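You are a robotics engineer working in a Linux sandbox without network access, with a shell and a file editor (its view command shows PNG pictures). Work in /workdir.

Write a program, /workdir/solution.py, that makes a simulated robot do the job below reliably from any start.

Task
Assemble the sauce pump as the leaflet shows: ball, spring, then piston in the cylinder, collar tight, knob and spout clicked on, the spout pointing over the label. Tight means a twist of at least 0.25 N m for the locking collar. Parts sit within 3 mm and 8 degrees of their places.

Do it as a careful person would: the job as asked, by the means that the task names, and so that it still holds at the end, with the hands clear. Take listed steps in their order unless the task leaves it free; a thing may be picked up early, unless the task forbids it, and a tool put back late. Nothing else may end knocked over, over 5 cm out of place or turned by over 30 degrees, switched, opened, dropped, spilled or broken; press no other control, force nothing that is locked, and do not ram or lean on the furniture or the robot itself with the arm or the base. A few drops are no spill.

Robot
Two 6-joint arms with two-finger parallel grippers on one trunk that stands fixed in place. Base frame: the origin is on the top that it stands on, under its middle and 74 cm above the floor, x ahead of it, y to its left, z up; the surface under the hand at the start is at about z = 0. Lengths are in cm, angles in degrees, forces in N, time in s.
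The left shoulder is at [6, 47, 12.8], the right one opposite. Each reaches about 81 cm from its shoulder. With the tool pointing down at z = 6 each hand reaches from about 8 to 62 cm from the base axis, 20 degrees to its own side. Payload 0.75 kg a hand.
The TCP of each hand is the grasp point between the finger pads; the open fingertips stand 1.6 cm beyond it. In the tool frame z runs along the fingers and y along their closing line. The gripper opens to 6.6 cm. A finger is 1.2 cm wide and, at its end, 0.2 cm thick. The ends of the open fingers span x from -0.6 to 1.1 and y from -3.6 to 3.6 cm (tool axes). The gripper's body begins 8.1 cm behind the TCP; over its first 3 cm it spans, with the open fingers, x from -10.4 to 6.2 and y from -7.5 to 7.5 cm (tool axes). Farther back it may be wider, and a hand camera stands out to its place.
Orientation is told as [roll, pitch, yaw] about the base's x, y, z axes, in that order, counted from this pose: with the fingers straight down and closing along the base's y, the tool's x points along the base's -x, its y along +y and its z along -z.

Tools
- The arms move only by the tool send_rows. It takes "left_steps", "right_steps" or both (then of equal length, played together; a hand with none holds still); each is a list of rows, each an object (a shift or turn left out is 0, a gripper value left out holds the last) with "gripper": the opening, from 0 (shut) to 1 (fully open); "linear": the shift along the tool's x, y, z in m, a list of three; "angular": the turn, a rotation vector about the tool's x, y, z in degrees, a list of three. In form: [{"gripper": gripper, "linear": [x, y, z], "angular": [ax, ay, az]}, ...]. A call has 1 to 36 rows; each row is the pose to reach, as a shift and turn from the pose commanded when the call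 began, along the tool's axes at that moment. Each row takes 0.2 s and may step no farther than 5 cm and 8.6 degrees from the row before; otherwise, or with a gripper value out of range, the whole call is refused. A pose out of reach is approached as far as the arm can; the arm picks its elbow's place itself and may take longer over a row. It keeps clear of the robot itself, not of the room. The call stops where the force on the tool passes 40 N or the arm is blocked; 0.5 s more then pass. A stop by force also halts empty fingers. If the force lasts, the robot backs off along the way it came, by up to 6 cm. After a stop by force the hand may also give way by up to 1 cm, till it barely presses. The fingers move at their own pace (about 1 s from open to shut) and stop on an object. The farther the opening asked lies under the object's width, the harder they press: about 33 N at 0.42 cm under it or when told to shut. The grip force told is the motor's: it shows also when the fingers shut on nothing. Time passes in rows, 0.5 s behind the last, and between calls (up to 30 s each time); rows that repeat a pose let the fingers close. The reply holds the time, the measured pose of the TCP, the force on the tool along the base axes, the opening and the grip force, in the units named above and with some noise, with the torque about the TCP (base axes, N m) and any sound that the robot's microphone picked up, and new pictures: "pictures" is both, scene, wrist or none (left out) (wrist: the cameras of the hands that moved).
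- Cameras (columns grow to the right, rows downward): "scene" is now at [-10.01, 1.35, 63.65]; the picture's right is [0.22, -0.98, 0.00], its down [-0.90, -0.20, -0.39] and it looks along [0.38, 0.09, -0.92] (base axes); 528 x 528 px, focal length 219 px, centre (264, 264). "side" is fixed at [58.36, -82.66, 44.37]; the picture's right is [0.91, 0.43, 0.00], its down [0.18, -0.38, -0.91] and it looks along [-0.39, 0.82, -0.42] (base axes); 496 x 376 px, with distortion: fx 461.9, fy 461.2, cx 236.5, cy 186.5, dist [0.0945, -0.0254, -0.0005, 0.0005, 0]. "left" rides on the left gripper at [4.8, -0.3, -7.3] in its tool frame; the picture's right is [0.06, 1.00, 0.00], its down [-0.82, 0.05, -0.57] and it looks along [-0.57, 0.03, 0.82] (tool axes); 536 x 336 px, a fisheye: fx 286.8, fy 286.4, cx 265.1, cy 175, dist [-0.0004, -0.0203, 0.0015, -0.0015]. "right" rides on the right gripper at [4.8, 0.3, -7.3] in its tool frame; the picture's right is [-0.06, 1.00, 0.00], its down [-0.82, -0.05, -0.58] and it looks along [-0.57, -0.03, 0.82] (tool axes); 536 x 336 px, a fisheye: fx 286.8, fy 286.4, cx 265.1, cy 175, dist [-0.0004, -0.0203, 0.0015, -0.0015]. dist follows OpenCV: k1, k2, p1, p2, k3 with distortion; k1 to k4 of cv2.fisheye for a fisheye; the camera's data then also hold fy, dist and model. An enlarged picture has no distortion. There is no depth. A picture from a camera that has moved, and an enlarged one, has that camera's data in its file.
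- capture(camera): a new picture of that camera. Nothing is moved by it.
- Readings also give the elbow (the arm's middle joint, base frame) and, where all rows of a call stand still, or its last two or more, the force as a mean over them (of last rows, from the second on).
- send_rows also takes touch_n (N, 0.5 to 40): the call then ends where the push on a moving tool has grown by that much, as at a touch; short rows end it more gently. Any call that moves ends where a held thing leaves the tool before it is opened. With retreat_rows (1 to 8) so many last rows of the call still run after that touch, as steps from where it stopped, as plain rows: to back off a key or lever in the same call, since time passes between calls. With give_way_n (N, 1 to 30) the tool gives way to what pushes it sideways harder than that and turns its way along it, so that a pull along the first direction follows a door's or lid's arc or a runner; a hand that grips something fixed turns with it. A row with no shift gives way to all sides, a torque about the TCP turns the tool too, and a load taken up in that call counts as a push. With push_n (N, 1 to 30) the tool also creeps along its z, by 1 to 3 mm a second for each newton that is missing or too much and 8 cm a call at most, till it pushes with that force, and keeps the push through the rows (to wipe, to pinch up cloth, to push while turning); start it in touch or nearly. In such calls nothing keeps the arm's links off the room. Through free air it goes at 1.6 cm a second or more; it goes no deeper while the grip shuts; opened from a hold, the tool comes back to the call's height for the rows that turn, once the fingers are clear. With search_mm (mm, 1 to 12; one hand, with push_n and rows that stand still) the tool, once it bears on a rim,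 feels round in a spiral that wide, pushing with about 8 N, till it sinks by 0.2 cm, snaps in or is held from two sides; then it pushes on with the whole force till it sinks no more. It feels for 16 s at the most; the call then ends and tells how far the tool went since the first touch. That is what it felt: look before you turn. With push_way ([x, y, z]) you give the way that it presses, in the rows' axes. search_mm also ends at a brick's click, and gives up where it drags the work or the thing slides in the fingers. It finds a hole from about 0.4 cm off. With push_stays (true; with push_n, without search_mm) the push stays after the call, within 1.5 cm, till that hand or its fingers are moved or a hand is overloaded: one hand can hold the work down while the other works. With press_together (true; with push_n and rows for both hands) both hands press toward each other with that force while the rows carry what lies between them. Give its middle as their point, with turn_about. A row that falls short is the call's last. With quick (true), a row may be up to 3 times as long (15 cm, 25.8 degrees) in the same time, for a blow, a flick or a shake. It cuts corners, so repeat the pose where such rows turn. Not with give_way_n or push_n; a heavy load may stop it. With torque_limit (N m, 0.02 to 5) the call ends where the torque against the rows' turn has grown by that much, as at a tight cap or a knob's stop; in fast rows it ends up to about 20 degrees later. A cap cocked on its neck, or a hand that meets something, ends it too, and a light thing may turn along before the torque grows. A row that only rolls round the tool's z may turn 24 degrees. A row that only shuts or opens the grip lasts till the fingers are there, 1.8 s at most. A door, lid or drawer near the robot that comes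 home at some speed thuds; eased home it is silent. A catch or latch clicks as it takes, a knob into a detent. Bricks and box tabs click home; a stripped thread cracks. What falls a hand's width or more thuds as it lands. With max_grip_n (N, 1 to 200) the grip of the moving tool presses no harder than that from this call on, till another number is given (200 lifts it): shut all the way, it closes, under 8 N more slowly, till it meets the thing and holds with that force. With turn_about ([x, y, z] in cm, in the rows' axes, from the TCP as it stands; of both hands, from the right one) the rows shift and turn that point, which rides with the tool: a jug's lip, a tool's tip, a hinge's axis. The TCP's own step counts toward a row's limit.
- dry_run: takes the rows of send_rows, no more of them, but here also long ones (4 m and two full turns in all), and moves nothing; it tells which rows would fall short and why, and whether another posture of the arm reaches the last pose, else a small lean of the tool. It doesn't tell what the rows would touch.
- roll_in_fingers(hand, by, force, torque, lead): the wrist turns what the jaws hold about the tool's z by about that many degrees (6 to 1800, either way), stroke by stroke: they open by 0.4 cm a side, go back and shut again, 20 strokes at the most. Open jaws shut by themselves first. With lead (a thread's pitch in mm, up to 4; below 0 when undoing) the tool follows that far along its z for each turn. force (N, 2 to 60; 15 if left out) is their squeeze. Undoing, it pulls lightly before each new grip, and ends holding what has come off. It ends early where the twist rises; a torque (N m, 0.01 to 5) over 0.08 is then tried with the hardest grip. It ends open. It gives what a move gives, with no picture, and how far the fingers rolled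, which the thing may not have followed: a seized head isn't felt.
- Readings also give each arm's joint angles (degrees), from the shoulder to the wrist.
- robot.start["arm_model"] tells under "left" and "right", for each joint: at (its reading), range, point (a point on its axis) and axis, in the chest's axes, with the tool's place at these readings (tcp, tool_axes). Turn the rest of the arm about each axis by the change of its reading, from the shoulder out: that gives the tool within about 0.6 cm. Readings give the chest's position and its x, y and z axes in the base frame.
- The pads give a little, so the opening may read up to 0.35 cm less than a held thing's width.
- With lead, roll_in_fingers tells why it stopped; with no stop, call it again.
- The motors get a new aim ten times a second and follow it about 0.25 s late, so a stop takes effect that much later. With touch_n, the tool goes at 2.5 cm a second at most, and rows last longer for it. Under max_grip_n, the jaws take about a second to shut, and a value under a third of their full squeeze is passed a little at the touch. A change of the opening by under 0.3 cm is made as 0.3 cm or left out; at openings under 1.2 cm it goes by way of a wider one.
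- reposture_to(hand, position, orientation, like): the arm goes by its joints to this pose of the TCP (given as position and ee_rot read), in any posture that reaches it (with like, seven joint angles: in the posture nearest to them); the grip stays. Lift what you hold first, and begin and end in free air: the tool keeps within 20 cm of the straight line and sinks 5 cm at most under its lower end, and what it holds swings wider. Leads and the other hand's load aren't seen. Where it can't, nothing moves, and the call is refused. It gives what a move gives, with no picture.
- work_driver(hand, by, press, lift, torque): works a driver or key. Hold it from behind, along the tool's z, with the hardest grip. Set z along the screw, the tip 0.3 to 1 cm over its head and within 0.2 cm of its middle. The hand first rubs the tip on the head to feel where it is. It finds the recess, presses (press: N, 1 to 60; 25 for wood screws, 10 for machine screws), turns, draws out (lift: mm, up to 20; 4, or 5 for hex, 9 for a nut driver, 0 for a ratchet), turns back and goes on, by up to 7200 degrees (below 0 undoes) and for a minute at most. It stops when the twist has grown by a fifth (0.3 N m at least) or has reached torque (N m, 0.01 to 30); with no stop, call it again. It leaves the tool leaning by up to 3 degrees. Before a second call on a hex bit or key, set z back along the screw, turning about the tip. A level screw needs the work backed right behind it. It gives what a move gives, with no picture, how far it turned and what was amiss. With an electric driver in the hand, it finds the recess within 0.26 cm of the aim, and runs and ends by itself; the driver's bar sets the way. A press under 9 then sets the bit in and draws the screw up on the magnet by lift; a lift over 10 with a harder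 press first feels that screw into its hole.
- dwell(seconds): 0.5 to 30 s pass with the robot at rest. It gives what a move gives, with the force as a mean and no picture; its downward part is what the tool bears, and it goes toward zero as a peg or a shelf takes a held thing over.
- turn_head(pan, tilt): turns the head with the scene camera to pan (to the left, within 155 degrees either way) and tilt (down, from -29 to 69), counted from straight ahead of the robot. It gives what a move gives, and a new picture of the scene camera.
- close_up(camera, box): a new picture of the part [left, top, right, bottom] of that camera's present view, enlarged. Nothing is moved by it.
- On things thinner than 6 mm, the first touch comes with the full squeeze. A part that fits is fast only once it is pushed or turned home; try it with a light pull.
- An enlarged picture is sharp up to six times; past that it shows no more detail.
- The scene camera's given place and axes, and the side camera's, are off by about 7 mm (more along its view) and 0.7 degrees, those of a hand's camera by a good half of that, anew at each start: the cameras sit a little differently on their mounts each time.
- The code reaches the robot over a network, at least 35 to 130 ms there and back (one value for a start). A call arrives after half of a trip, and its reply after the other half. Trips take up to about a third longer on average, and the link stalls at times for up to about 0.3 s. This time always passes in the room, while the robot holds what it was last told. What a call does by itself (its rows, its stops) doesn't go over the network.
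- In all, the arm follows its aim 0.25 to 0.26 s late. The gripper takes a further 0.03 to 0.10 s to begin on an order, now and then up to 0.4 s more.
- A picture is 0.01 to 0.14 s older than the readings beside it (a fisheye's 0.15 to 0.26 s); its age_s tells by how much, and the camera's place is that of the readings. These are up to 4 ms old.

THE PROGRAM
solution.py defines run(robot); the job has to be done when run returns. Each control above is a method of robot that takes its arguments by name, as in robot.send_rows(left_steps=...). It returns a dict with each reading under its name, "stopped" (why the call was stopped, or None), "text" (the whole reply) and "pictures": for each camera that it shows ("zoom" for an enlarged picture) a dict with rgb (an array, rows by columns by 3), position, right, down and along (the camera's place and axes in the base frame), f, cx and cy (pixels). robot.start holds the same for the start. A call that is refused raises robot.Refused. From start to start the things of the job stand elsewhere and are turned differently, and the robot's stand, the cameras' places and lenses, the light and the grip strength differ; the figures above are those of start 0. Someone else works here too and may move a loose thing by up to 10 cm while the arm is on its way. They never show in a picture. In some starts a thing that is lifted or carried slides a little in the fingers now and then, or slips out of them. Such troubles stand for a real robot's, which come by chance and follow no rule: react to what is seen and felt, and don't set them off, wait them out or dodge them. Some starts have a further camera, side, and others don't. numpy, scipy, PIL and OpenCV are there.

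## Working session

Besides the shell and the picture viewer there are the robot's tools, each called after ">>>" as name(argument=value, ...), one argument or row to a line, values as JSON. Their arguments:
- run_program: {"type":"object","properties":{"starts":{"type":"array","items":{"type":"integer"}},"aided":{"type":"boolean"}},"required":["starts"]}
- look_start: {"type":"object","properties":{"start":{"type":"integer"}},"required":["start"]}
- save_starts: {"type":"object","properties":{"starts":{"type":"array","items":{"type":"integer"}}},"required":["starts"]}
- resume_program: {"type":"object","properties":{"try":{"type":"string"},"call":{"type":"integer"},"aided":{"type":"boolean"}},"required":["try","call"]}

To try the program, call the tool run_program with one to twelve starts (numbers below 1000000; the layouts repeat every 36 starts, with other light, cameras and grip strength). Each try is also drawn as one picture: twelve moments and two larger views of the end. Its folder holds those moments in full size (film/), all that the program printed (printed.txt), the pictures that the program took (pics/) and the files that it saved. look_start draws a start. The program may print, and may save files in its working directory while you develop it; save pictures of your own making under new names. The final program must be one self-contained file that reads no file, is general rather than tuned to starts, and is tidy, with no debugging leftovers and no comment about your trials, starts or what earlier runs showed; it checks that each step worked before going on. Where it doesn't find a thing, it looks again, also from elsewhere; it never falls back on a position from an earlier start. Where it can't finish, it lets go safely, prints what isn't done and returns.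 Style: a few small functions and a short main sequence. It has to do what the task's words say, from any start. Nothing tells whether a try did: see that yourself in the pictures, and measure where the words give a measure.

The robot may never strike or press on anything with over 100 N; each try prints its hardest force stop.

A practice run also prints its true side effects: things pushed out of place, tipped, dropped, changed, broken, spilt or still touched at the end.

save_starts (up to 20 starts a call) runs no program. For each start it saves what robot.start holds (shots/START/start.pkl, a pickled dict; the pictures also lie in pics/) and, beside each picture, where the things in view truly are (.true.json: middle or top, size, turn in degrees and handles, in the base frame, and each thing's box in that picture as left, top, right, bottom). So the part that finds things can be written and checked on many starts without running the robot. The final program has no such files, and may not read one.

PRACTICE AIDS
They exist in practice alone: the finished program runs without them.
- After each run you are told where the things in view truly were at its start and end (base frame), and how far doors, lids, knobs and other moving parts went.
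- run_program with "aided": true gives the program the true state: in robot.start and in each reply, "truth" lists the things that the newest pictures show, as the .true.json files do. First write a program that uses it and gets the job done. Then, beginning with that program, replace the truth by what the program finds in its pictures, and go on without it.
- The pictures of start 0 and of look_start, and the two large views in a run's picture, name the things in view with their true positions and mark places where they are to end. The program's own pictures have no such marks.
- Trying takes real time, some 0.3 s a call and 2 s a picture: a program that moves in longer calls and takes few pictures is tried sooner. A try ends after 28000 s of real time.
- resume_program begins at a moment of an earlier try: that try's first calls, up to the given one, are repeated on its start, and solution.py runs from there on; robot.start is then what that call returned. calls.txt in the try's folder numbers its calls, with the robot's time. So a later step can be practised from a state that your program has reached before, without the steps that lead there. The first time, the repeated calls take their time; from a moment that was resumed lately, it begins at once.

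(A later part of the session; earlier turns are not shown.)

```bash
cd /workdir; wc -l src/*.py; cat runs/031_start6/log.txt | cut -c1-220 | head -120
```

```text
   90 src/00_head.py
  172 src/10_shapes.py
   49 src/15_models.py
  248 src/20_fit.py
  239 src/30_arm.py
  126 src/35_find.py
  197 src/40_look.py
  103 src/45_survey.py
  212 src/50_plan.py
  355 src/60_steps.py
 1791 total
  pick cylinder right seat cost 4.5 w3.6 lean 40 [ 38.   5. 119. -50.  51.  98.]
    #1 r grip {'max_grip_n': 200} moved[ 0.05 -0.03 -0.01 -0.13 -0.18  0.  ] z25.99 F[4.6, -1.6, 4.5] Mz0.06 w5.6
    #2 l park.travel rows14 miss[ 0.27  0.03 -0.21 -1.13  0.26 -0.21] p[33.06 35.33 24.57] F[9.3, -2.9, 2.9] w5.78
    #3 l park.travel rows14 miss[ 0.07  0.25  0.08 -1.03 -0.18  0.14] p[30.67 54.64 25.61] F[5.5, 1.1, -0.2] w5.78
    #4 l park.travel rows3 miss[-0.01  0.01 -0.07 -0.14 -0.03 -0.06] p[28.53 57.68 25.65] F[9.2, 3.3, 2.8] w5.78
    #5 r travel.travel rows14 miss[-0.03  0.06 -0.41  0.14  0.89  0.24] p[ 31.42 -53.03  21.54] F[0.1, -0.7, 6.1] w5.6
    #6 r travel.travel rows14 miss[-0.   -0.05 -0.05 -0.15  0.36 -0.23] p[ 34.67 -46.74  18.84] F[0.2, -0.2, 5.4] w5.6
    #7 r travel.travel rows14 miss[-0.03 -0.08  0.02  0.05  0.21 -0.32] p[ 35.67 -37.53  16.46] F[1.3, 0.9, 4.6] w5.6
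    #8 r travel.travel rows4 miss[ 0.05  0.02 -0.05  0.12 -0.13 -0.02] p[ 35.3  -34.37  15.72] F[0.8, 0.6, 6.5] w5.6
 look0 #9 close_on r ok hand[-0.03  0.16 -0.03  0.7  -0.31 -0.2 ] cylinder:0.72/299[-0.08  0.17 -0.01]t0/0
    #10 r close_on.move rows3 miss[-0.04  0.08  0.04 -0.16 -0.17  0.28] p[ 37.14 -35.39  13.36] F[-0.5, 1.6, 4.7] w5.6
 look1 #11 close_on r ok hand[ 0.03 -0.01 -0.01  0.09 -0.05  0.02] cylinder:0.77/293[-0.03  0.06 -0.01]t0/0
    #12 r close_on.move rows1 miss[-0.01  0.06  0.15  0.   -0.05  0.2 ] p[ 37.89 -35.91  12.55] F[-0.1, 1.4, 5.0] w5.6
    #13 r close_on.move rows1 miss[-0.03 -0.06 -0.07 -0.05  0.21 -0.22] p[ 38.32 -36.28  11.72] F[-0.8, 0.8, 5.7] w5.6
    #14 r close_on.move rows1 miss[ 0.04 -0.03 -0.03 -0.06  0.21 -0.11] p[ 38.67 -36.41  11.37] F[-1.7, 0.0, 5.2] w5.6
    #15 r close_on.move rows1 miss[ 0.02  0.03  0.03 -0.03 -0.04  0.32] p[ 38.82 -36.45  11.2 ] F[-1.1, 0.9, 5.5] w5.6
    #16 r grip {'max_grip_n': 200} moved[ 0.05 -0.05 -0.03  0.04 -0.25 -0.07] z11.17 F[-2.5, 0.2, 6.3] Mz-0.23 w3.46
    #17 r lift.move rows3 miss[-0.08 -0.05 -0.48 -0.38  0.42 -0.24] p[ 38.79 -36.55  13.69] F[0.8, 0.4, -8.5] w3.46
    #18 r travel.travel rows14 miss[-0.13 -0.01  0.29  0.18 -0.39 -0.05] p[ 38.98 -30.8   20.4 ] F[-7.0, -8.1, -5.6] w3.46
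    #19 r travel.travel rows14 miss[ 0.02 -0.1  -0.07 -0.42  0.13 -0.01] p[ 39.04 -21.76  22.82] F[-8.4, -8.5, -6.6] w3.46
    #20 r travel.travel rows14 miss[ 0.07 -0.06 -0.17 -0.38  0.24  0.06] p[ 37.52 -12.15  27.21] F[-9.2, -9.1, -7.5] w3.46
    #21 r travel.travel rows14 miss[-0.01 -0.08  0.08 -0.21 -0.11  0.02] p[34.27 -3.68 33.81] F[-10.2, -11.6, -8.8] w3.46
    #22 r travel.travel rows4 miss[-0.02  0.19  0.22  0.26 -0.24  0.34] p[35.88 -0.9  26.26] F[-7.9, -10.5, -3.7] w3.46
 look2 #23 insert r ok hand[ 0.13  0.08 -0.29 -0.21  0.2   0.03] lid:0.77/276[-0.02  0.17  0.02]t0/0 jar:0.33/4[0.01 0.22 0.  ]t0/0 stand:0.77/83[-0.04  0.14 -0.04]t0/0 cylinder:0.84/318[-0.16  0.32  0.14]t1/1
    #24 r insert.move rows12 miss[-0.04 -0.16 -0.12 -0.42 -0.09  0.22] p[23.84 10.94 25.85] F[-7.3, -19.1, -7.9] w3.46
    #25 r insert.move rows1 miss[ 0.1   0.12 -0.12  0.09 -0.1  -0.32] p[23.97 11.23 25.35] F[2.8, 5.6, 5.6] w3.46
    #26 r insert.lower rows1 miss[-0.07  0.08 -0.2  -0.25  0.15 -0.05] p[23.81 11.19 24.81] F[6.5, 15.0, 6.3] w3.46
    #27 r insert.lower rows1 miss[-0.11  0.07 -0.06 -0.35  0.22  0.33] p[23.77 11.18 24.41] F[7.5, 18.0, 5.2] w3.46
 look3 #28 insert r ok hand[ 0.05  0.06 -0.14 -0.23  0.04  0.03] cylinder:0.82/290[-0.04  0.26  0.06]t1/1 lid:1.00/12[-0.02  0.23  0.02]t0/0
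    #29 r insert.move rows1 miss[ 0.04  0.01 -0.69 -0.45  0.41 -0.15] p[23.89 11.21 23.37] F[8.3, 21.4, 4.5] w3.46
    #30 r insert.move rows1 miss[ 0.12 -0.08 -0.09  0.13 -0.12 -0.17] p[23.97 11.12 23.97] F[4.5, 6.8, -3.4] w3.46
    #31 r insert.move rows1 miss[ 0.01 -0.05  0.35  0.27 -0.4   0.16] p[23.86 11.15 24.41] F[-5.9, -12.6, -7.2] w3.46
    #32 r insert.lower rows1 miss[-0.1  -0.05  0.35  0.34 -0.17 -0.05] p[23.75 11.15 24.41] F[-0.6, -2.7, -1.4] w3.46
    #33 r insert.lower rows1 miss[-0.15 -0.06  0.51  0.24 -0.11  0.21] p[23.7  11.14 24.57] F[-8.2, -18.4, -7.7] w3.46
    #34 r insert.lower rows1 miss[-0.07 -0.02  0.22  0.12  0.02  0.14] p[23.78 11.17 24.44] F[-4.2, -10.9, -2.3] w3.46
    #35 r insert.lower rows1 miss[ 0.03  0.05 -0.02  0.21  0.11 -0.18] p[23.88 11.24 24.08] F[-0.9, -1.4, 2.8] w3.46
    #36 r insert.lower rows1 miss[ 0.06 -0.03 -0.33 -0.19  0.2  -0.34] p[23.9  11.16 23.39] F[2.0, 4.3, 5.5] w3.46
    #37 r insert.lower rows1 miss[ 0.04 -0.01  0.34 -0.13 -0.24  0.27] p[23.88 11.18 23.38] F[3.3, 9.5, 2.9] w3.46
    #38 r insert.lower rows1 miss[ 0.02  0.01 -0.13 -0.16  0.06 -0.05] p[23.87 11.2  22.91] F[5.3, 13.2, 5.1] w3.46
    #39 r insert.lower rows1 miss[ 0.04  0.03 -0.03 -0.    0.07 -0.13] p[23.91 11.23 22.53] F[6.5, 13.3, 5.7] w3.46
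    #40 r insert.lower rows1 miss[ 0.01 -0.01 -0.11 -0.09 -0.01 -0.09] p[23.92 11.22 22.07] F[6.1, 15.0, 5.3] w3.46
    #41 r insert.lower rows1 miss[ 0.01  0.    0.09  0.11 -0.06  0.05] p[23.92 11.23 21.82] F[5.3, 13.0, 4.5] w3.46
    #42 r insert.lower rows1 miss[-0.   -0.03 -0.17 -0.09 -0.01  0.11] p[23.92 11.2  21.3 ] F[6.2, 13.7, 4.5] w3.46
    #43 r insert.lower rows1 miss[ 0.01  0.02  0.19  0.1   0.01 -0.09] p[23.93 11.22 21.14] F[4.9, 13.1, 4.8] w3.46
    #44 r insert.lower rows1 miss[-0.03  0.03  0.05  0.12 -0.06 -0.06] p[23.89 11.25 20.84] F[4.7, 12.0, 4.4] w3.46
    #45 r insert.lower rows1 miss[-0.01 -0.05 -0.07 -0.08 -0.08  0.25] p[23.88 11.2  20.43] F[5.6, 13.0, 4.0] w3.46
    #46 r insert.lower rows1 miss[0.01 0.02 0.14 0.1  0.02 0.01] p[23.89 11.22 20.22] F[5.2, 12.8, 4.7] w3.46
    #47 r insert.lower rows1 miss[-0.   -0.02  0.03  0.12 -0.06 -0.05] p[23.88 11.2  19.9 ] F[5.1, 12.2, 4.0] w3.46
    #48 r insert.lower rows1 miss[0.02 0.01 0.05 0.   0.   0.01] p[23.9  11.22 19.61] F[4.6, 11.9, 4.4] w3.46
    #49 r insert.lower rows1 miss[-0.02  0.02  0.23  0.1   0.01  0.01] p[23.88 11.24 19.49] F[4.3, 9.2, 3.2] w3.46
    #50 r insert.lower rows1 miss[-0.06  0.02 -0.25  0.2   0.11  0.09] p[23.82 11.26 18.89] F[0.9, 0.7, 4.1] w3.46
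    #51 r insert.lower rows1 miss[ 0.09  0.03  0.02 -0.1   0.06 -0.33] p[23.91 11.29 18.56] F[1.3, 1.7, 5.8] w3.46
    #52 r insert.lower rows1 miss[-0.02  0.01  0.01 -0.1   0.06  0.07] p[23.89 11.3  18.23] F[0.2, 1.8, 6.0] w3.46
    #53 r insert.lower rows1 miss[ 0.01 -0.04 -0.06  0.02 -0.07  0.05] p[23.9  11.27 17.82] F[0.6, 2.0, 5.1] w3.46
    #54 r insert.lower rows1 miss[ 0.01  0.04  0.09  0.09  0.09 -0.03] p[23.9  11.31 17.56] F[0.7, 1.8, 5.3] w3.46
    #55 r insert.lower rows1 miss[ 0.01 -0.02 -0.11 -0.08 -0.08  0.04] p[23.91 11.29 17.11] F[1.6, 1.7, 4.7] w3.46
    #56 r insert.lower rows1 miss[-0.    0.01  0.07 -0.01  0.08  0.07] p[23.91 11.3  16.83] F[1.1, 1.6, 5.3] w3.46
    #57 r insert.lower rows1 miss[-0.01 -0.03 -0.03  0.12 -0.06 -0.05] p[23.9  11.27 16.45] F[0.3, 2.7, 5.1] w3.46
    #58 r insert.lower rows1 miss[ 0.01  0.04 -0.02 -0.1   0.06  0.07] p[23.9  11.32 16.08] F[1.6, 1.9, 5.5] w3.46
    #59 r insert.lower rows1 miss[-0.02 -0.05  0.    0.12 -0.06 -0.05] p[23.88 11.27 15.74] F[-0.3, 2.2, 5.7] w3.46
    #60 r insert.lower rows1 miss[0.02 0.03 0.01 0.01 0.   0.01] p[23.9 11.3 15.4] F[1.4, 2.5, 4.8] w3.46
    #61 r insert.lower rows1 miss[-0.02 -0.06 -0.02 -0.09 -0.01  0.11] p[23.88 11.24 15.03] F[1.4, 2.2, 4.8] w3.46
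    #62 r insert.lower rows1 miss[-0.01  0.06 -0.02  0.01  0.    0.01] p[23.86 11.3  14.67] F[0.0, 2.4, 5.5] w3.46
    #63 r insert.lower rows1 miss[ 0.06 -0.01 -0.02  0.11  0.02 -0.09] p[23.92 11.3  14.3 ] F[2.1, 2.8, 5.2] w3.46
    #64 r insert.lower rows1 miss[-0.01  0.04  0.16  0.19  0.1  -0.03] p[23.91 11.34 14.26] F[2.1, 4.3, 6.0] w3.46
    #65 r grip {'max_grip_n': 200} moved[-0.01  0.    0.    0.1   0.01  0.  ] z14.26 F[1.6, 3.7, 2.0] Mz-0.01 w5.64
    #66 r let_go.move rows4 miss[-0.1   0.2  -1.01 -0.8   0.03  0.1 ] p[24.1   8.25 17.01] F[7.0, 16.5, 0.2] w5.64
    #67 r travel.travel rows8 miss[ 0.08 -0.09 -0.13 -0.06 -0.04  0.08] p[24.26  2.22 21.12] F[3.2, 8.0, -1.7] w5.64
 look4 #68 inspect r ok hand[ 0.04  0.03 -0.1  -0.24  0.18  0.  ] cylinder:0.78/182[-0.12  0.2  -0.05]t0/0 lid:0.73/59[-0.13  0.2   0.03]t0/0
  inspect cylinder [0.02 0.04 0.  ] 149.7 cylinder[24.0, 11.4, 8.2]y75.0t0
== put_in_cylinder True call 68 pics 5 clock 336.9 cpu 4 cylinder[24.0, 11.4, 8.2]y75.0t0
  pick ball right seat cost 6.1 w1.6 lean 0 [ 52.  23. 101.   0.  55.  -9.]
    #69 r grip {'max_grip_n': 200} moved[-0.   -0.18  0.08  0.   -0.   -0.2 ] z21.09 F[5.1, 10.8, -0.5] Mz-0.06 w3.25
    #70 r travel.travel rows14 miss[0.03 0.29 0.48 0.89 0.1  0.12] p[ 28.32 -12.63  12.51] F[7.5, 12.0, -0.5] w3.25
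    #71 r travel.travel rows4 miss[-0.03  0.01  0.01  0.31 -0.1  -0.03] p[ 28.39 -17.56  10.11] F[8.3, 11.6, -1.2] w3.25
 look5 #72 close_on r ok hand[0.04 0.08 0.02 0.09 0.   0.01] ball:0.76/68[-0.1   0.1   0.02]t0/0 rack:0.99/52
    #73 r close_on.move rows3 miss[-0.08 -0.18  0.54  0.3  -0.39 -0.05] p[ 28.39 -17.92   7.41] F[0.2, 1.6, 4.9] w3.25
    #74 r close_on.move rows1 miss[-0.09 -0.05 -0.17 -0.29  0.38 -0.05] p[ 28.39 -17.78   6.7 ] F[-8.2, -8.2, -0.6] w3.25
 look6 #75 close_on r ok hand[ 0.04  0.02 -0.04 -0.05  0.02 -0.01] ball:0.77/68[-0.08  0.3   0.02]t0/0 rack:0.99/8
    #76 r close_on.move rows1 miss[ 0.09 -0.01  0.25  0.14  0.04 -0.03] p[ 28.59 -17.54   5.91] F[1.1, 1.0, 5.8] w3.25
    #77 r close_on.move rows1 miss[ 0.04 -0.05 -0.07  0.06  0.08 -0.03] p[ 28.54 -17.59   5.59] F[2.4, 0.7, 5.3] w3.25
    #78 r close_on.move rows1 miss[-0.02  0.    0.01  0.01 -0.23 -0.12] p[ 28.48 -17.53   4.88] F[2.6, 0.4, 5.6] w3.25
    #79 r close_on.move rows1 miss[-0.02  0.04  0.05  0.02 -0.23 -0.11] p[ 28.48 -17.48   4.42] F[1.3, 0.7, 5.7] w3.25
    #80 r close_on.move rows1 miss[-0.14  0.04 -0.13 -0.36  0.32 -0.01] p[ 28.37 -17.49   3.94] F[-0.1, 1.1, 4.2] w3.25
    #81 r close_on.move rows1 miss[-0.13  0.03 -0.13  0.04  0.22  0.3 ] p[ 28.37 -17.5    3.93] F[4.8, 9.3, 2.0] w3.27
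    #82 r grip {'max_grip_n': 15} moved[ 0.12 -0.1  -0.    0.13  0.05  0.1 ] z3.93 F[2.1, 3.6, 0.4] Mz0.02 w1.46
    #83 r lift.move rows3 miss[ 0.01 -0.13 -0.5  -0.58  0.16  0.05] p[ 28.51 -17.73   6.43] F[-0.9, 0.7, -9.0] w1.46
    #84 r travel.travel rows14 miss[ 0.15 -0.18  0.55  0.31 -0.66 -0.58] p[29.68 -4.03 15.32] F[-7.3, -13.1, -3.9] w1.46
    #85 r travel.travel rows14 miss[ 0.05  0.03 -0.06 -0.29 -0.13  0.05] p[25.7   6.94 24.35] F[-6.1, -14.3, -4.7] w1.46
    #86 r travel.travel rows8 miss[ 0.01  0.11  0.53  0.56 -0.12  0.24] p[23.9  11.33 19.07] F[0.0, -5.6, 0.1] w1.46
 look7 #87 insert r ok hand[ 0.05  0.05  0.01  0.04 -0.04  0.02] cylinder:0.73/221[-0.11  0.29  0.04]t0/0 lid:0.72/100[-0.14  0.38  0.02]t0/0 ball:0.81/64[-0.08  0.35  0.33]t26/25
    #88 r insert.move rows1 miss[-0.02 -0.14 -0.13 -0.26  0.08 -0.11] p[23.88 11.31 17.86] F[2.6, 3.5, 4.7] w1.46
    #89 r insert.lower rows1 miss[-0.04 -0.06 -0.03 -0.35  0.06 -0.1 ] p[23.86 11.38 17.48] F[1.1, 0.6, 4.5] w1.46
    #90 r insert.lower rows1 miss[-0.06  0.12 -0.65 -0.15  0.1   0.02] p[23.84 11.57 16.48] F[8.4, 19.9, 5.2] w1.46
 look8 #91 insert r ok hand[ 0.04  0.07 -0.   -0.02  0.01  0.03] ball:0.75/68[-0.13  0.3   0.43]t25/25 cylinder:0.69/103[-0.05  0.31  0.02]t0/0 lid:0.97/10[-0.09  0.42  0.01]t0/0
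    #92 r insert.move rows1 miss[-0.12 -0.   -0.41 -0.52  0.15  0.46] p[23.81 11.42 16.16] F[8.4, 24.3, 4.2] w1.46
    #93 r insert.move rows1 miss[-0.04 -0.08 -0.31 -0.21  0.12 -0.18] p[23.89 11.35 16.26] F[8.3, 26.0, 4.4] w1.46
    #94 r insert.move rows1 miss[ 0.06  0.03  0.08  0.22  0.03 -0.17] p[23.99 11.46 16.65] F[-5.1, -13.0, -7.3] w1.46
    #95 r insert.lower rows1 miss[ 0.16  0.    0.33  0.22 -0.42  0.02] p[24.09 11.43 16.63] F[3.2, 9.6, 4.4] w1.46
    #96 r insert.lower rows1 miss[ 0.07 -0.02  0.32  0.18 -0.25  0.31] p[24.   11.41 16.6 ] F[3.2, 6.2, 2.3] w1.46
    #97 r insert.lower rows1 miss[-0.05 -0.01  0.15  0.05  0.36 -0.29] p[23.88 11.41 16.4 ] F[4.5, 8.5, 5.3] w1.46
    #98 r insert.lower rows1 miss[-0.01 -0.01  0.06 -0.17 -0.06 -0.06] p[23.92 11.42 16.11] F[4.1, 7.9, 5.0] w1.46
    #99 r insert.lower rows1 miss[-0.11  0.   -0.08 -0.09  0.06  0.19] p[23.82 11.43 15.83] F[6.1, 13.8, 2.1] w1.46
    #100 r grip {'max_grip_n': 200} moved[ 0.11  0.03 -0.03  0.26 -0.22 -0.02] z15.79 F[8.0, 20.6, 4.7] Mz0.06 w3.14
    #101 r let_go.move rows4 miss[-0.12  0.19 -0.87 -0.95  0.61  0.21] p[24.01  9.55 19.46] F[-0.6, 1.0, -7.1] w3.15
    #102 r travel.travel rows14 miss[-0.04 -0.09  1.07  1.14 -0.45 -0.08] p[23.76 10.49 20.12] F[4.0, 9.1, 0.8] w3.15
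    #103 r travel.travel rows8 miss[-0.01 -0.06  0.35  0.34 -0.06  0.16] p[23.71 11.1  19.22] F[-7.9, -18.2, -6.0] w3.15
 look9 #104 look_into r ok hand[ 0.16  0.16 -0.11  0.06 -0.17 -0.24] cylinder:0.72/173[0.12 0.04 0.03]t0/0 lid:0.99/7[-0.05  0.09  0.02]t0/0
 look 10 nothing in view
    #105 r travel.travel rows1 miss[ 0.12 -0.06 -0.11 -0.21  0.11 -0.38] p[23.84 11.09 18.76] F[7.3, 15.5, 5.7] w3.15
 look11 #106 look_into r ok hand[-0.04  0.04 -0.02  0.08  0.07  0.05] cylinder:0.73/173[0.08 0.03 0.02]t1/0 lid:0.38/7[-0.11  0.09  0.01]t0/0
    #107 r look_into.move rows1 miss[-0.01 -0.08 -0.03  0.09  0.03  0.  ] p[23.86 11.12 18.71] F[-1.9, -6.8, -1.2] w3.15
 look 12 nothing in view
    #108 r park.travel rows14 miss[ 0.05  0.24 -0.73 -0.34  0.85  0.19] p[38.13 -2.78 21.16] F[12.0, 14.2, 3.2] w3.15
    #109 r park.travel rows14 miss[ 0.06 -0.21  0.27  1.03  0.24 -0.18] p[ 44.88 -20.31  24.5 ] F[14.7, 9.4, 4.5] w3.15
    #110 r park.travel rows14 miss[ 0.02 -0.18  0.16  0.6  -0.06  0.31] p[ 44.1  -36.83  25.8 ] F[15.0, 4.5, 5.0] w3.15
    #111 r park.travel rows14 miss[-0.15 -0.12  0.14  0.52 -0.48 -0.03] p[ 37.14 -49.77  26.18] F[11.4, -0.8, 6.0] w3.15
    #112 r park.travel rows13 miss[-0.05 -0.1   0.06  0.38 -0.38 -0.09] p[ 27.73 -56.99  25.55] F[11.0, -3.2, 5.3] w3.15
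  survey # 120 leaflet:0.91 rack:0.79 stand:0.00[-0.2  0.2 -0.1] knob:0.73[ 0.  0. -0.] collar:0.65[0.1 0.  0. ] spring:0.61[-0.   0.4 -0.1] piston:0.61[-0.2  0.2  0. ] spout:0.59[-0.1  0.3 -0.1] ball:0.53[  4.8 -48.5  -
Traceback (most recent call last):
```

```bash
cd /workdir; cat src/60_steps.py
```

```text
# ---------------------------------------------------------------- handling things

BORNE = 11


def held(arm):
    """The held part, as a group to look at."""
    arm.load.spread = spread([0.25, 0.08, 0.25], [1, 4, 1.5], arm.hand.T[:3, :3])
    return [arm.load]


def attach(body, parent):
    T, body.parent = body.T, parent
    body.T = T


def close_on(bench, arm, part, grip, force):
    """Brings the fingers round the part, steering by the hand's camera, and shuts them."""
    G, width, arm.opening = grip
    arm.grip(arm.opening)
    bench.travel(arm, part.T @ G @ back(6))
    group = lineage(part) + [body for body in bench.around(part) if body.name == "rack" and body.gap(part.middle[None])[0] < 4]
    if part.parent is None:
        part.spread = part.spread + spread([0.6, 0.6, 0], 0)
    for distance in (2.8, 1.6):
        if not look(bench, arm, group, margin=distance - 0.7):
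            if part.parent is None and part.name != "stand":
                del bench.things[part.name]
            raise Trouble(f"the {part.name} is not where it was")
        arm.move(part.T @ G @ back(distance), 0.15, 2)
    for distance in (0.8, 0.3, 0, 0):
        if arm.borne < BORNE or distance == 0.8:
            arm.move(part.T @ G @ back(distance), 0.08, 1)
    arm.held_width = arm.grip(0, force)
    if abs(arm.held_width - width + 0.1) > min(0.4, 0.55 * width):
        raise Trouble(f"the fingers missed the {part.name}")


def take(bench, arm, part, grip):
    close_on(bench, arm, part, grip, FORCES.get(part.name, 200))
    attach(part, arm.hand)
    arm.load, arm.ready = part, False


def let_go(arm):
    """Opens the fingers and draws them back."""
    was = arm.width
    if arm.grip(max(arm.opening, was)) < min(arm.opening - 0.3, was + 0.8):
        arm.grip(was)
        arm.move(raised(arm.hand.T, 1.5), tries=1)
        arm.grip(arm.opening)
    if arm.load and arm.load.parent is arm.hand:
        attach(arm.load, None)
        arm.load.spread = ON_TABLE
    arm.load = None
    arm.move(next((T for d in (5, 3, 1.5) if np.isfinite(arm.strain(T := arm.hand.T @ back(d)))), arm.hand.T), tries=1)


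def lift(bench, arm):
    """Lifts the hand, and what it holds, clear of everything."""
    poses = np.array([raised(arm.hand.T, dz) for dz in range(3, 16)])
    poses = poses[np.isfinite(arm.strain(poses))]
    if len(poses):
        arm.move(poses[np.argmax(arm.room(poses, bench.around(), loaded=True) > 1.2)], tries=1)


def lower(arm, T, guided=0.0):
    """Lowers the hand to T, or till something bears it, and returns how far it stays above.

    Within the height `guided` above T the hand is not steered sideways any more.
    """
    lost, left = 0.0, arm.hand.p[2] - T[2, 3]
    while left > 0.12 and lost < 1.5:
        step = np.clip(left, 0.2, 0.35)
        arm.follow(arm.line(raised(T, left - step) if left > guided else raised(arm.hand.T, -step)))
        was, left = left, arm.hand.p[2] - T[2, 3]
        lost = max(lost + step - (was - left), 0) if arm.borne < BORNE else np.inf
    return left


def set_down(bench, arm, T):
    """Puts the held part on the table, in the pose T."""
    part = arm.load
    bench.travel(arm, raised(T @ inv(part.local), 3))
    look(bench, arm, held(arm))
    arm.move(raised(T @ inv(part.local), 1.2), 0.3)
    lower(arm, raised(T @ inv(part.local), -1.2))
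    arm.press(1, 3)
    let_go(arm)
    part.T = frame(part.p * [1, 1, 0] + T[2, 3] * UP, T[:3, :3])


def hand_over(bench, giver, G):
    """Passes the held part to the other hand, which takes it by the grip G."""
    part, taker = giver.load, bench.partner(giver)
    bench.travel(giver, plan_meeting(bench, giver, G))
    if not look(bench, giver, held(giver)):
        raise Trouble(f"the {part.name} is not to be seen in the fingers")
    giver.hand.spread = giver.doubt() + spread(0.3, 0.5)
    take(bench, taker, part, (G, *GRIPS[part.name][0][1:]))
    let_go(giver)
    bench.park(giver)
    return taker


def pick(bench, part, choice):
    """Picks the part up as chosen; sets it down again or passes it on if that is its route.  Returns the arm that then has it."""
    _, arm, grip, route, sequel = choice
    if arm is None:
        raise Trouble(f"no hand gets at the {part.name}")
    take(bench, arm, part, grip)
    lift(bench, arm)
    if route == "table":
        return set_down(bench, arm, sequel)
    return hand_over(bench, arm, sequel) if route == "hand" else arm


def fetch(bench, name):
    """Gets the part into a hand that can bring it to its seat, and returns that arm."""
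    arm = next((arm for arm in bench.arms if arm.load), None)
    for _ in range(4):
        if arm is None:
            part = examine(bench, name)
            arm = pick(bench, part, plan(bench, part))
    if arm is None:
        raise Trouble(f"no grip suits the {name}")
    arm.ready = True
    return arm


def recover(bench):
    """After a failed step: frees the hands, but for a part that is ready for its seat, and looks over the table anew."""
    for arm in sorted(bench.arms, key=lambda arm: bool(arm.load)):
        if arm.load and arm.grip(0, FORCES.get(arm.load.name, 200)) < 0.5 * arm.held_width and arm.load.name != "stand":
            del bench.things[arm.load.name]
            arm.load = None
        if not arm.load or arm.load.name == "stand":
            let_go(arm)
        lift(bench, arm)
    survey(bench)
    for arm in bench.arms:
        if arm.load and not arm.ready:
            poses, dues = free_places(bench, arm.load, [])
            cost, goal = placings(bench, arm, arm.load, (inv(arm.load.local)[None], arm.width, arm.opening), poses, 2, dues)
            if np.isfinite(cost[0]):
                set_down(bench, arm, poses[goal[0]])


# ---------------------------------------------------------------- the steps of the job

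# part: how far it may lie off its seat sideways, upward and by tilt, and how much play it has there sideways, by tilt and by turn
FITS = {
    "jar": ((0.4, 0.3, 2.5), (0.05, 0.1, 0.5)), "lid": ((0.5, 0.25, 2.5), (0.15, 0.1, 1.5)), "cylinder": ((0.4, 0.4, 5), (0.06, 0.3, 0.1)),
    "piston": ((0.4, 0.6, 8), (0.05, 1.5, 0.1)), "collar": ((0.5, 0.45, 6), (0.1, 0.5, 0.1)), "knob": ((0.5, 0.45, 8), (0.05, 1, 0.1)),
    "spout": ((0.4, 0.45, 8), (0.05, 1, 2)),
}


def insert(bench, arm):
    """Lowers the held part into its seat, as far as the height at which it is let go."""
    part = arm.load
    host, _, entry, low, _ = SEATS[part.name]
    guide = bench["piston" if part.name == "collar" else host]
    cost, (k,) = placings(bench, arm, part, (inv(part.local)[None], arm.width, arm.width), raised(seats(bench, part.name), low), entry - low)
    if not np.isfinite(cost[0]):
        arm.ready = False
        raise Trouble(f"the {part.name} sits badly in the fingers")

    def goal(height):
        seat = seats(bench, part.name)[k]
        if part.name == "collar":
            seat[:2, 3] = apply(guide.T, 7.8 * UP)[:2]
        return raised(seat, height) @ inv(part.local)

    ring = apply(goal(entry) @ part.local, (hull := part.hull())[hull[:, 2] < hull[:, 2].min() + 1])
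    bench.travel(arm, lookout(bench, arm, goal(entry + 2.5), lineage(guide)[:2], ring))
    if not look(bench, arm, lineage(guide), held(arm)):
        raise Trouble(f"the {part.name} or the {guide.name} is not to be seen")
    arm.move(raised(goal(entry + 2.5), max(arm.hand.p[2] - goal(entry + 2.5)[2, 3], 0) / 2), 0.3)
    arm.move(goal(entry + 2.0), 0.2)
    lower(arm, goal(entry + 1.0))
    look(bench, arm, held(arm) + lineage(guide))
    while arm.room(goal(low)[None], bench.around())[0] < 0 and low < entry - 0.3:
        low += 0.1
    arm.move(goal(entry + 0.6), 0.08, 3, part.local[:3, 3])
    for searches in range(3, -1, -1):
        if lower(arm, goal(low), entry - low - 0.5) < 0.4:
            return
        if not searches or part.name in ("jar", "lid", "ball", "spring"):
            raise Trouble(f"the {part.name} does not go in")
        arm.press(3, 3, search_mm=4)


def click(arm):
    """Pushes the held part home, harder and harder till it is heard to snap."""
    for force in (4, 10, 16, 20, 24, 28):
        if "snap" in str(arm.press(force).get("heard")):
            break
    arm.press(1)


def inspect(bench, arm, part, height):
    """Looks at the part in its seat, and makes sure that it sits there at that height."""
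    (sideways, upward, tilt), (play, wobble, twist) = FITS[part.name]
    place = np.add(SEATS[part.name][1], height * UP)
    part.spread = spread([0.2, 0.2, 0.4], [3, 3, 3 if part.name in ROUND else 5])
    for sides in (slanted(35, 45), slanted(15, 55, azimuths=range(15, 360, 60))):
        if approach(bench, [arm], part.middle, sides, 24) and look(bench, arm, lineage(part), margin=1.5):
            miss, slant, yaw = part.local[:3, 3] - place, angle(part.local[:3, 2], UP), yaw_of(part.local)
            if np.hypot(*miss[:2]) < sideways and abs(miss[2]) < upward and slant < tilt and (part.name != "spout" or abs(yaw) < 6):
                part.local, part.spread = frame(place + miss * [0.7, 0.7, 0], turn(z=yaw)), spread([play, play, 0.02], [wobble, wobble, twist])
                return True
    if part.match > FOUND:
        raise Trouble(f"the {part.name} does not sit right")
    return False


def look_into(bench, arm, part):
    """Looks down the cylinder's bore for the part."""
    cylinder = bench["cylinder"]
    mouth, part.spread = apply(cylinder.T, 10.8 * UP), spread(0.06, 0.3)
    for _ in range(2):
        if approach(bench, [arm], mouth, UP[None], 14) and look(bench, arm, lineage(cylinder)):
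            arm.move(frame((mouth - arm.wide().eye) * [1, 1, 0]) @ arm.hand.T, 0.1, 2)
            if look(bench, arm, lineage(part) + [cylinder], margin=2):
                return True
    return False


def put_in(bench, name):
    """Takes one part to its seat, and checks that it is there."""
    arm = fetch(bench, name)
    part, (host, place, *_) = arm.load, SEATS[name]
    insert(bench, arm)
    if name in ("knob", "spout"):
        click(arm)
    let_go(arm)
    attach(part, bench[host])
    height = 0.8 * (name == "collar")
    part.local = frame(place + height * UP, turn(z=yaw_of(part.local)))
    if not (inspect(bench, arm, part, height) if name in FITS else look_into(bench, arm, part)):
        del bench.things[name]
        survey(bench)
        if name in bench.things and bench[name].score > SURE:
            raise Trouble(f"the {name} has fallen on the table")
        bench.things[name] = part
        print(f"The {name} was let go in its seat and is nowhere on the table, but cannot be seen there.")


def stroke_room(bench, arm, collar):
    """The cost of turning the collar with this arm, the hand's pose where a stroke begins, and how far it may go."""
    T, angles = frame(apply(collar.T, 2.3 * UP), TOOL_DOWN), np.arange(-120, 121, 10)
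    poses = T @ about(2, angles - arm.aim(T)[5])
    free = np.isfinite(arm.strain(poses @ back(6))) & (arm.room(poses, bench.around(collar), 6.2) > 0.5)
    first, count = max(((k, np.argmin(np.r_[free[k:], False])) for k in range(len(angles))), key=lambda run: run[1])
    return arm.strain(poses[12]) + 300 / max(10 * count - 30, 1e-3), poses[first], min(10 * count - 10, 220)


def tighten(bench):
    """Turns the collar till the fingers, which grip it moderately, begin to slip on it."""
    collar = bench["collar"]
    (cost, T, stroke), arm = min([(stroke_room(bench, arm, collar), arm) for arm in bench.arms], key=lambda pair: pair[0][0])
    if cost > 100:
        raise Trouble("there is no room to turn the collar")
    close_on(bench, arm, collar, (inv(collar.T) @ T, 5.0, 6.6), 15)
    first, turned, twist = arm.q[5], 0, 0
    while twist < 0.35 and turned < 2400:
        if arm.q[5] > first + stroke - 25:
            arm.grip(6.3)
            arm.roll(first - arm.q[5], 20)
            arm.grip(0, 15)
        was, by = arm.q[5], min(first + stroke - arm.q[5], 110)
        if arm.roll(by, 10, 0.0007 * by, torque_limit=0.3)["stopped"]:
            twist = arm.roll(18, 2)[arm.name + "_ft_torque"][2]
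        turned += arm.q[5] - was
    let_go(arm)
    collar.local = frame(SEATS["collar"][1])
    if twist < 0.35 or not inspect(bench, arm, collar, 0):
        raise Trouble("the collar is not tight")


def drag_grips(stand, shift):
    """Pinches of the stand's wall on the line through its middle: the one for pulling and the one for pushing it."""
    way = stand.T[:3, :3].T @ shift
    way = way[:2] / np.max(np.abs(way[:2]) / np.add(CORE, 1.9))
    point = np.where(np.abs(way) > np.add(CORE, 1.89), way, np.clip(way, 0.4 - np.array(CORE), np.array(CORE) - 0.4))
    return [wall_grips(*sign * point, 7.5) for sign in (1, -1)]


def bring_near(bench):
    """Slides the stand to where the arms reach it well, unless it stands there already."""
    for _ in range(5):
        stand, (shift, blockers) = bench["stand"], plan_shift(bench)
        lane = Body("lane", [Block(np.vstack([stand.corners(), stand.corners() + shift]))], np.eye(4))
        if blockers:
            pick(bench, blockers[0], best_grip(bench, blockers[0], to_table(bench, blockers[0], avoid=[lane])))
            continue
        if not shift.any():
            return
        goal = (frame(shift) @ stand.T)[None]
        _, arm, grip, *_ = best_grip(bench, stand, [(arm, way, due + placings(bench, arm, stand, way, goal, 2)[0], "slide", way[0])
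                                                    for arm in bench.arms for way, due in zip(drag_grips(stand, shift), (0, 4))])
        if arm is None:
            return
        take(bench, arm, stand, grip)
        arm.move(frame(shift) @ arm.hand.T, 1, 2)
        let_go(arm)
        stand.T, stand.spread = frame(stand.p * [1, 1, 0], turn(z=yaw_of(stand.T))), spread([1, 1, 0.04], [0.2, 0.2, 6])
        found = approach(bench, [arm], stand.middle, slanted(0, 20), 28) and look(bench, arm, [stand], margin=4)
        stand.spread = ON_TABLE
        if not found:
            raise Trouble("the stand is not where it was slid to")


def get_ready(bench):
    survey(bench)
    examine(bench, "stand")
    for arm in bench.arms:
        look_at_fingers(arm)
        get_bearings(bench, arm)
    find_label(bench)


def persist(bench, step, *args):
    """Does one step, and tries again where it goes wrong.  Returns whether it is done."""
    for bench.failures in range(6):
        try:
            if bench.failures:
                recover(bench)
            step(bench, *args)
            return True
        except Trouble as trouble:
            print(f"Trouble: {trouble}.")
    return False


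def give_up(bench):
    """Puts down what the hands hold, and takes them out of the way."""
    for arm in bench.arms:
        arm.ready = False
    persist(bench, recover)


def run(robot):
    bench = Bench(robot)
    steps = [("finding the things", get_ready), ("bringing the stand within reach", bring_near)]
    for name in SEATS:
        steps += [(f"fitting the {name}", put_in, name)] + [("tightening the collar", tighten)] * (name == "collar")
    while steps and persist(bench, *steps[0][1:]):
        steps.pop(0)
    if steps:
        give_up(bench)
    persist(bench, Bench.rest)
    print("Not done: " + ", ".join(step[0] for step in steps) + "." if steps else "The pump is assembled.")
```

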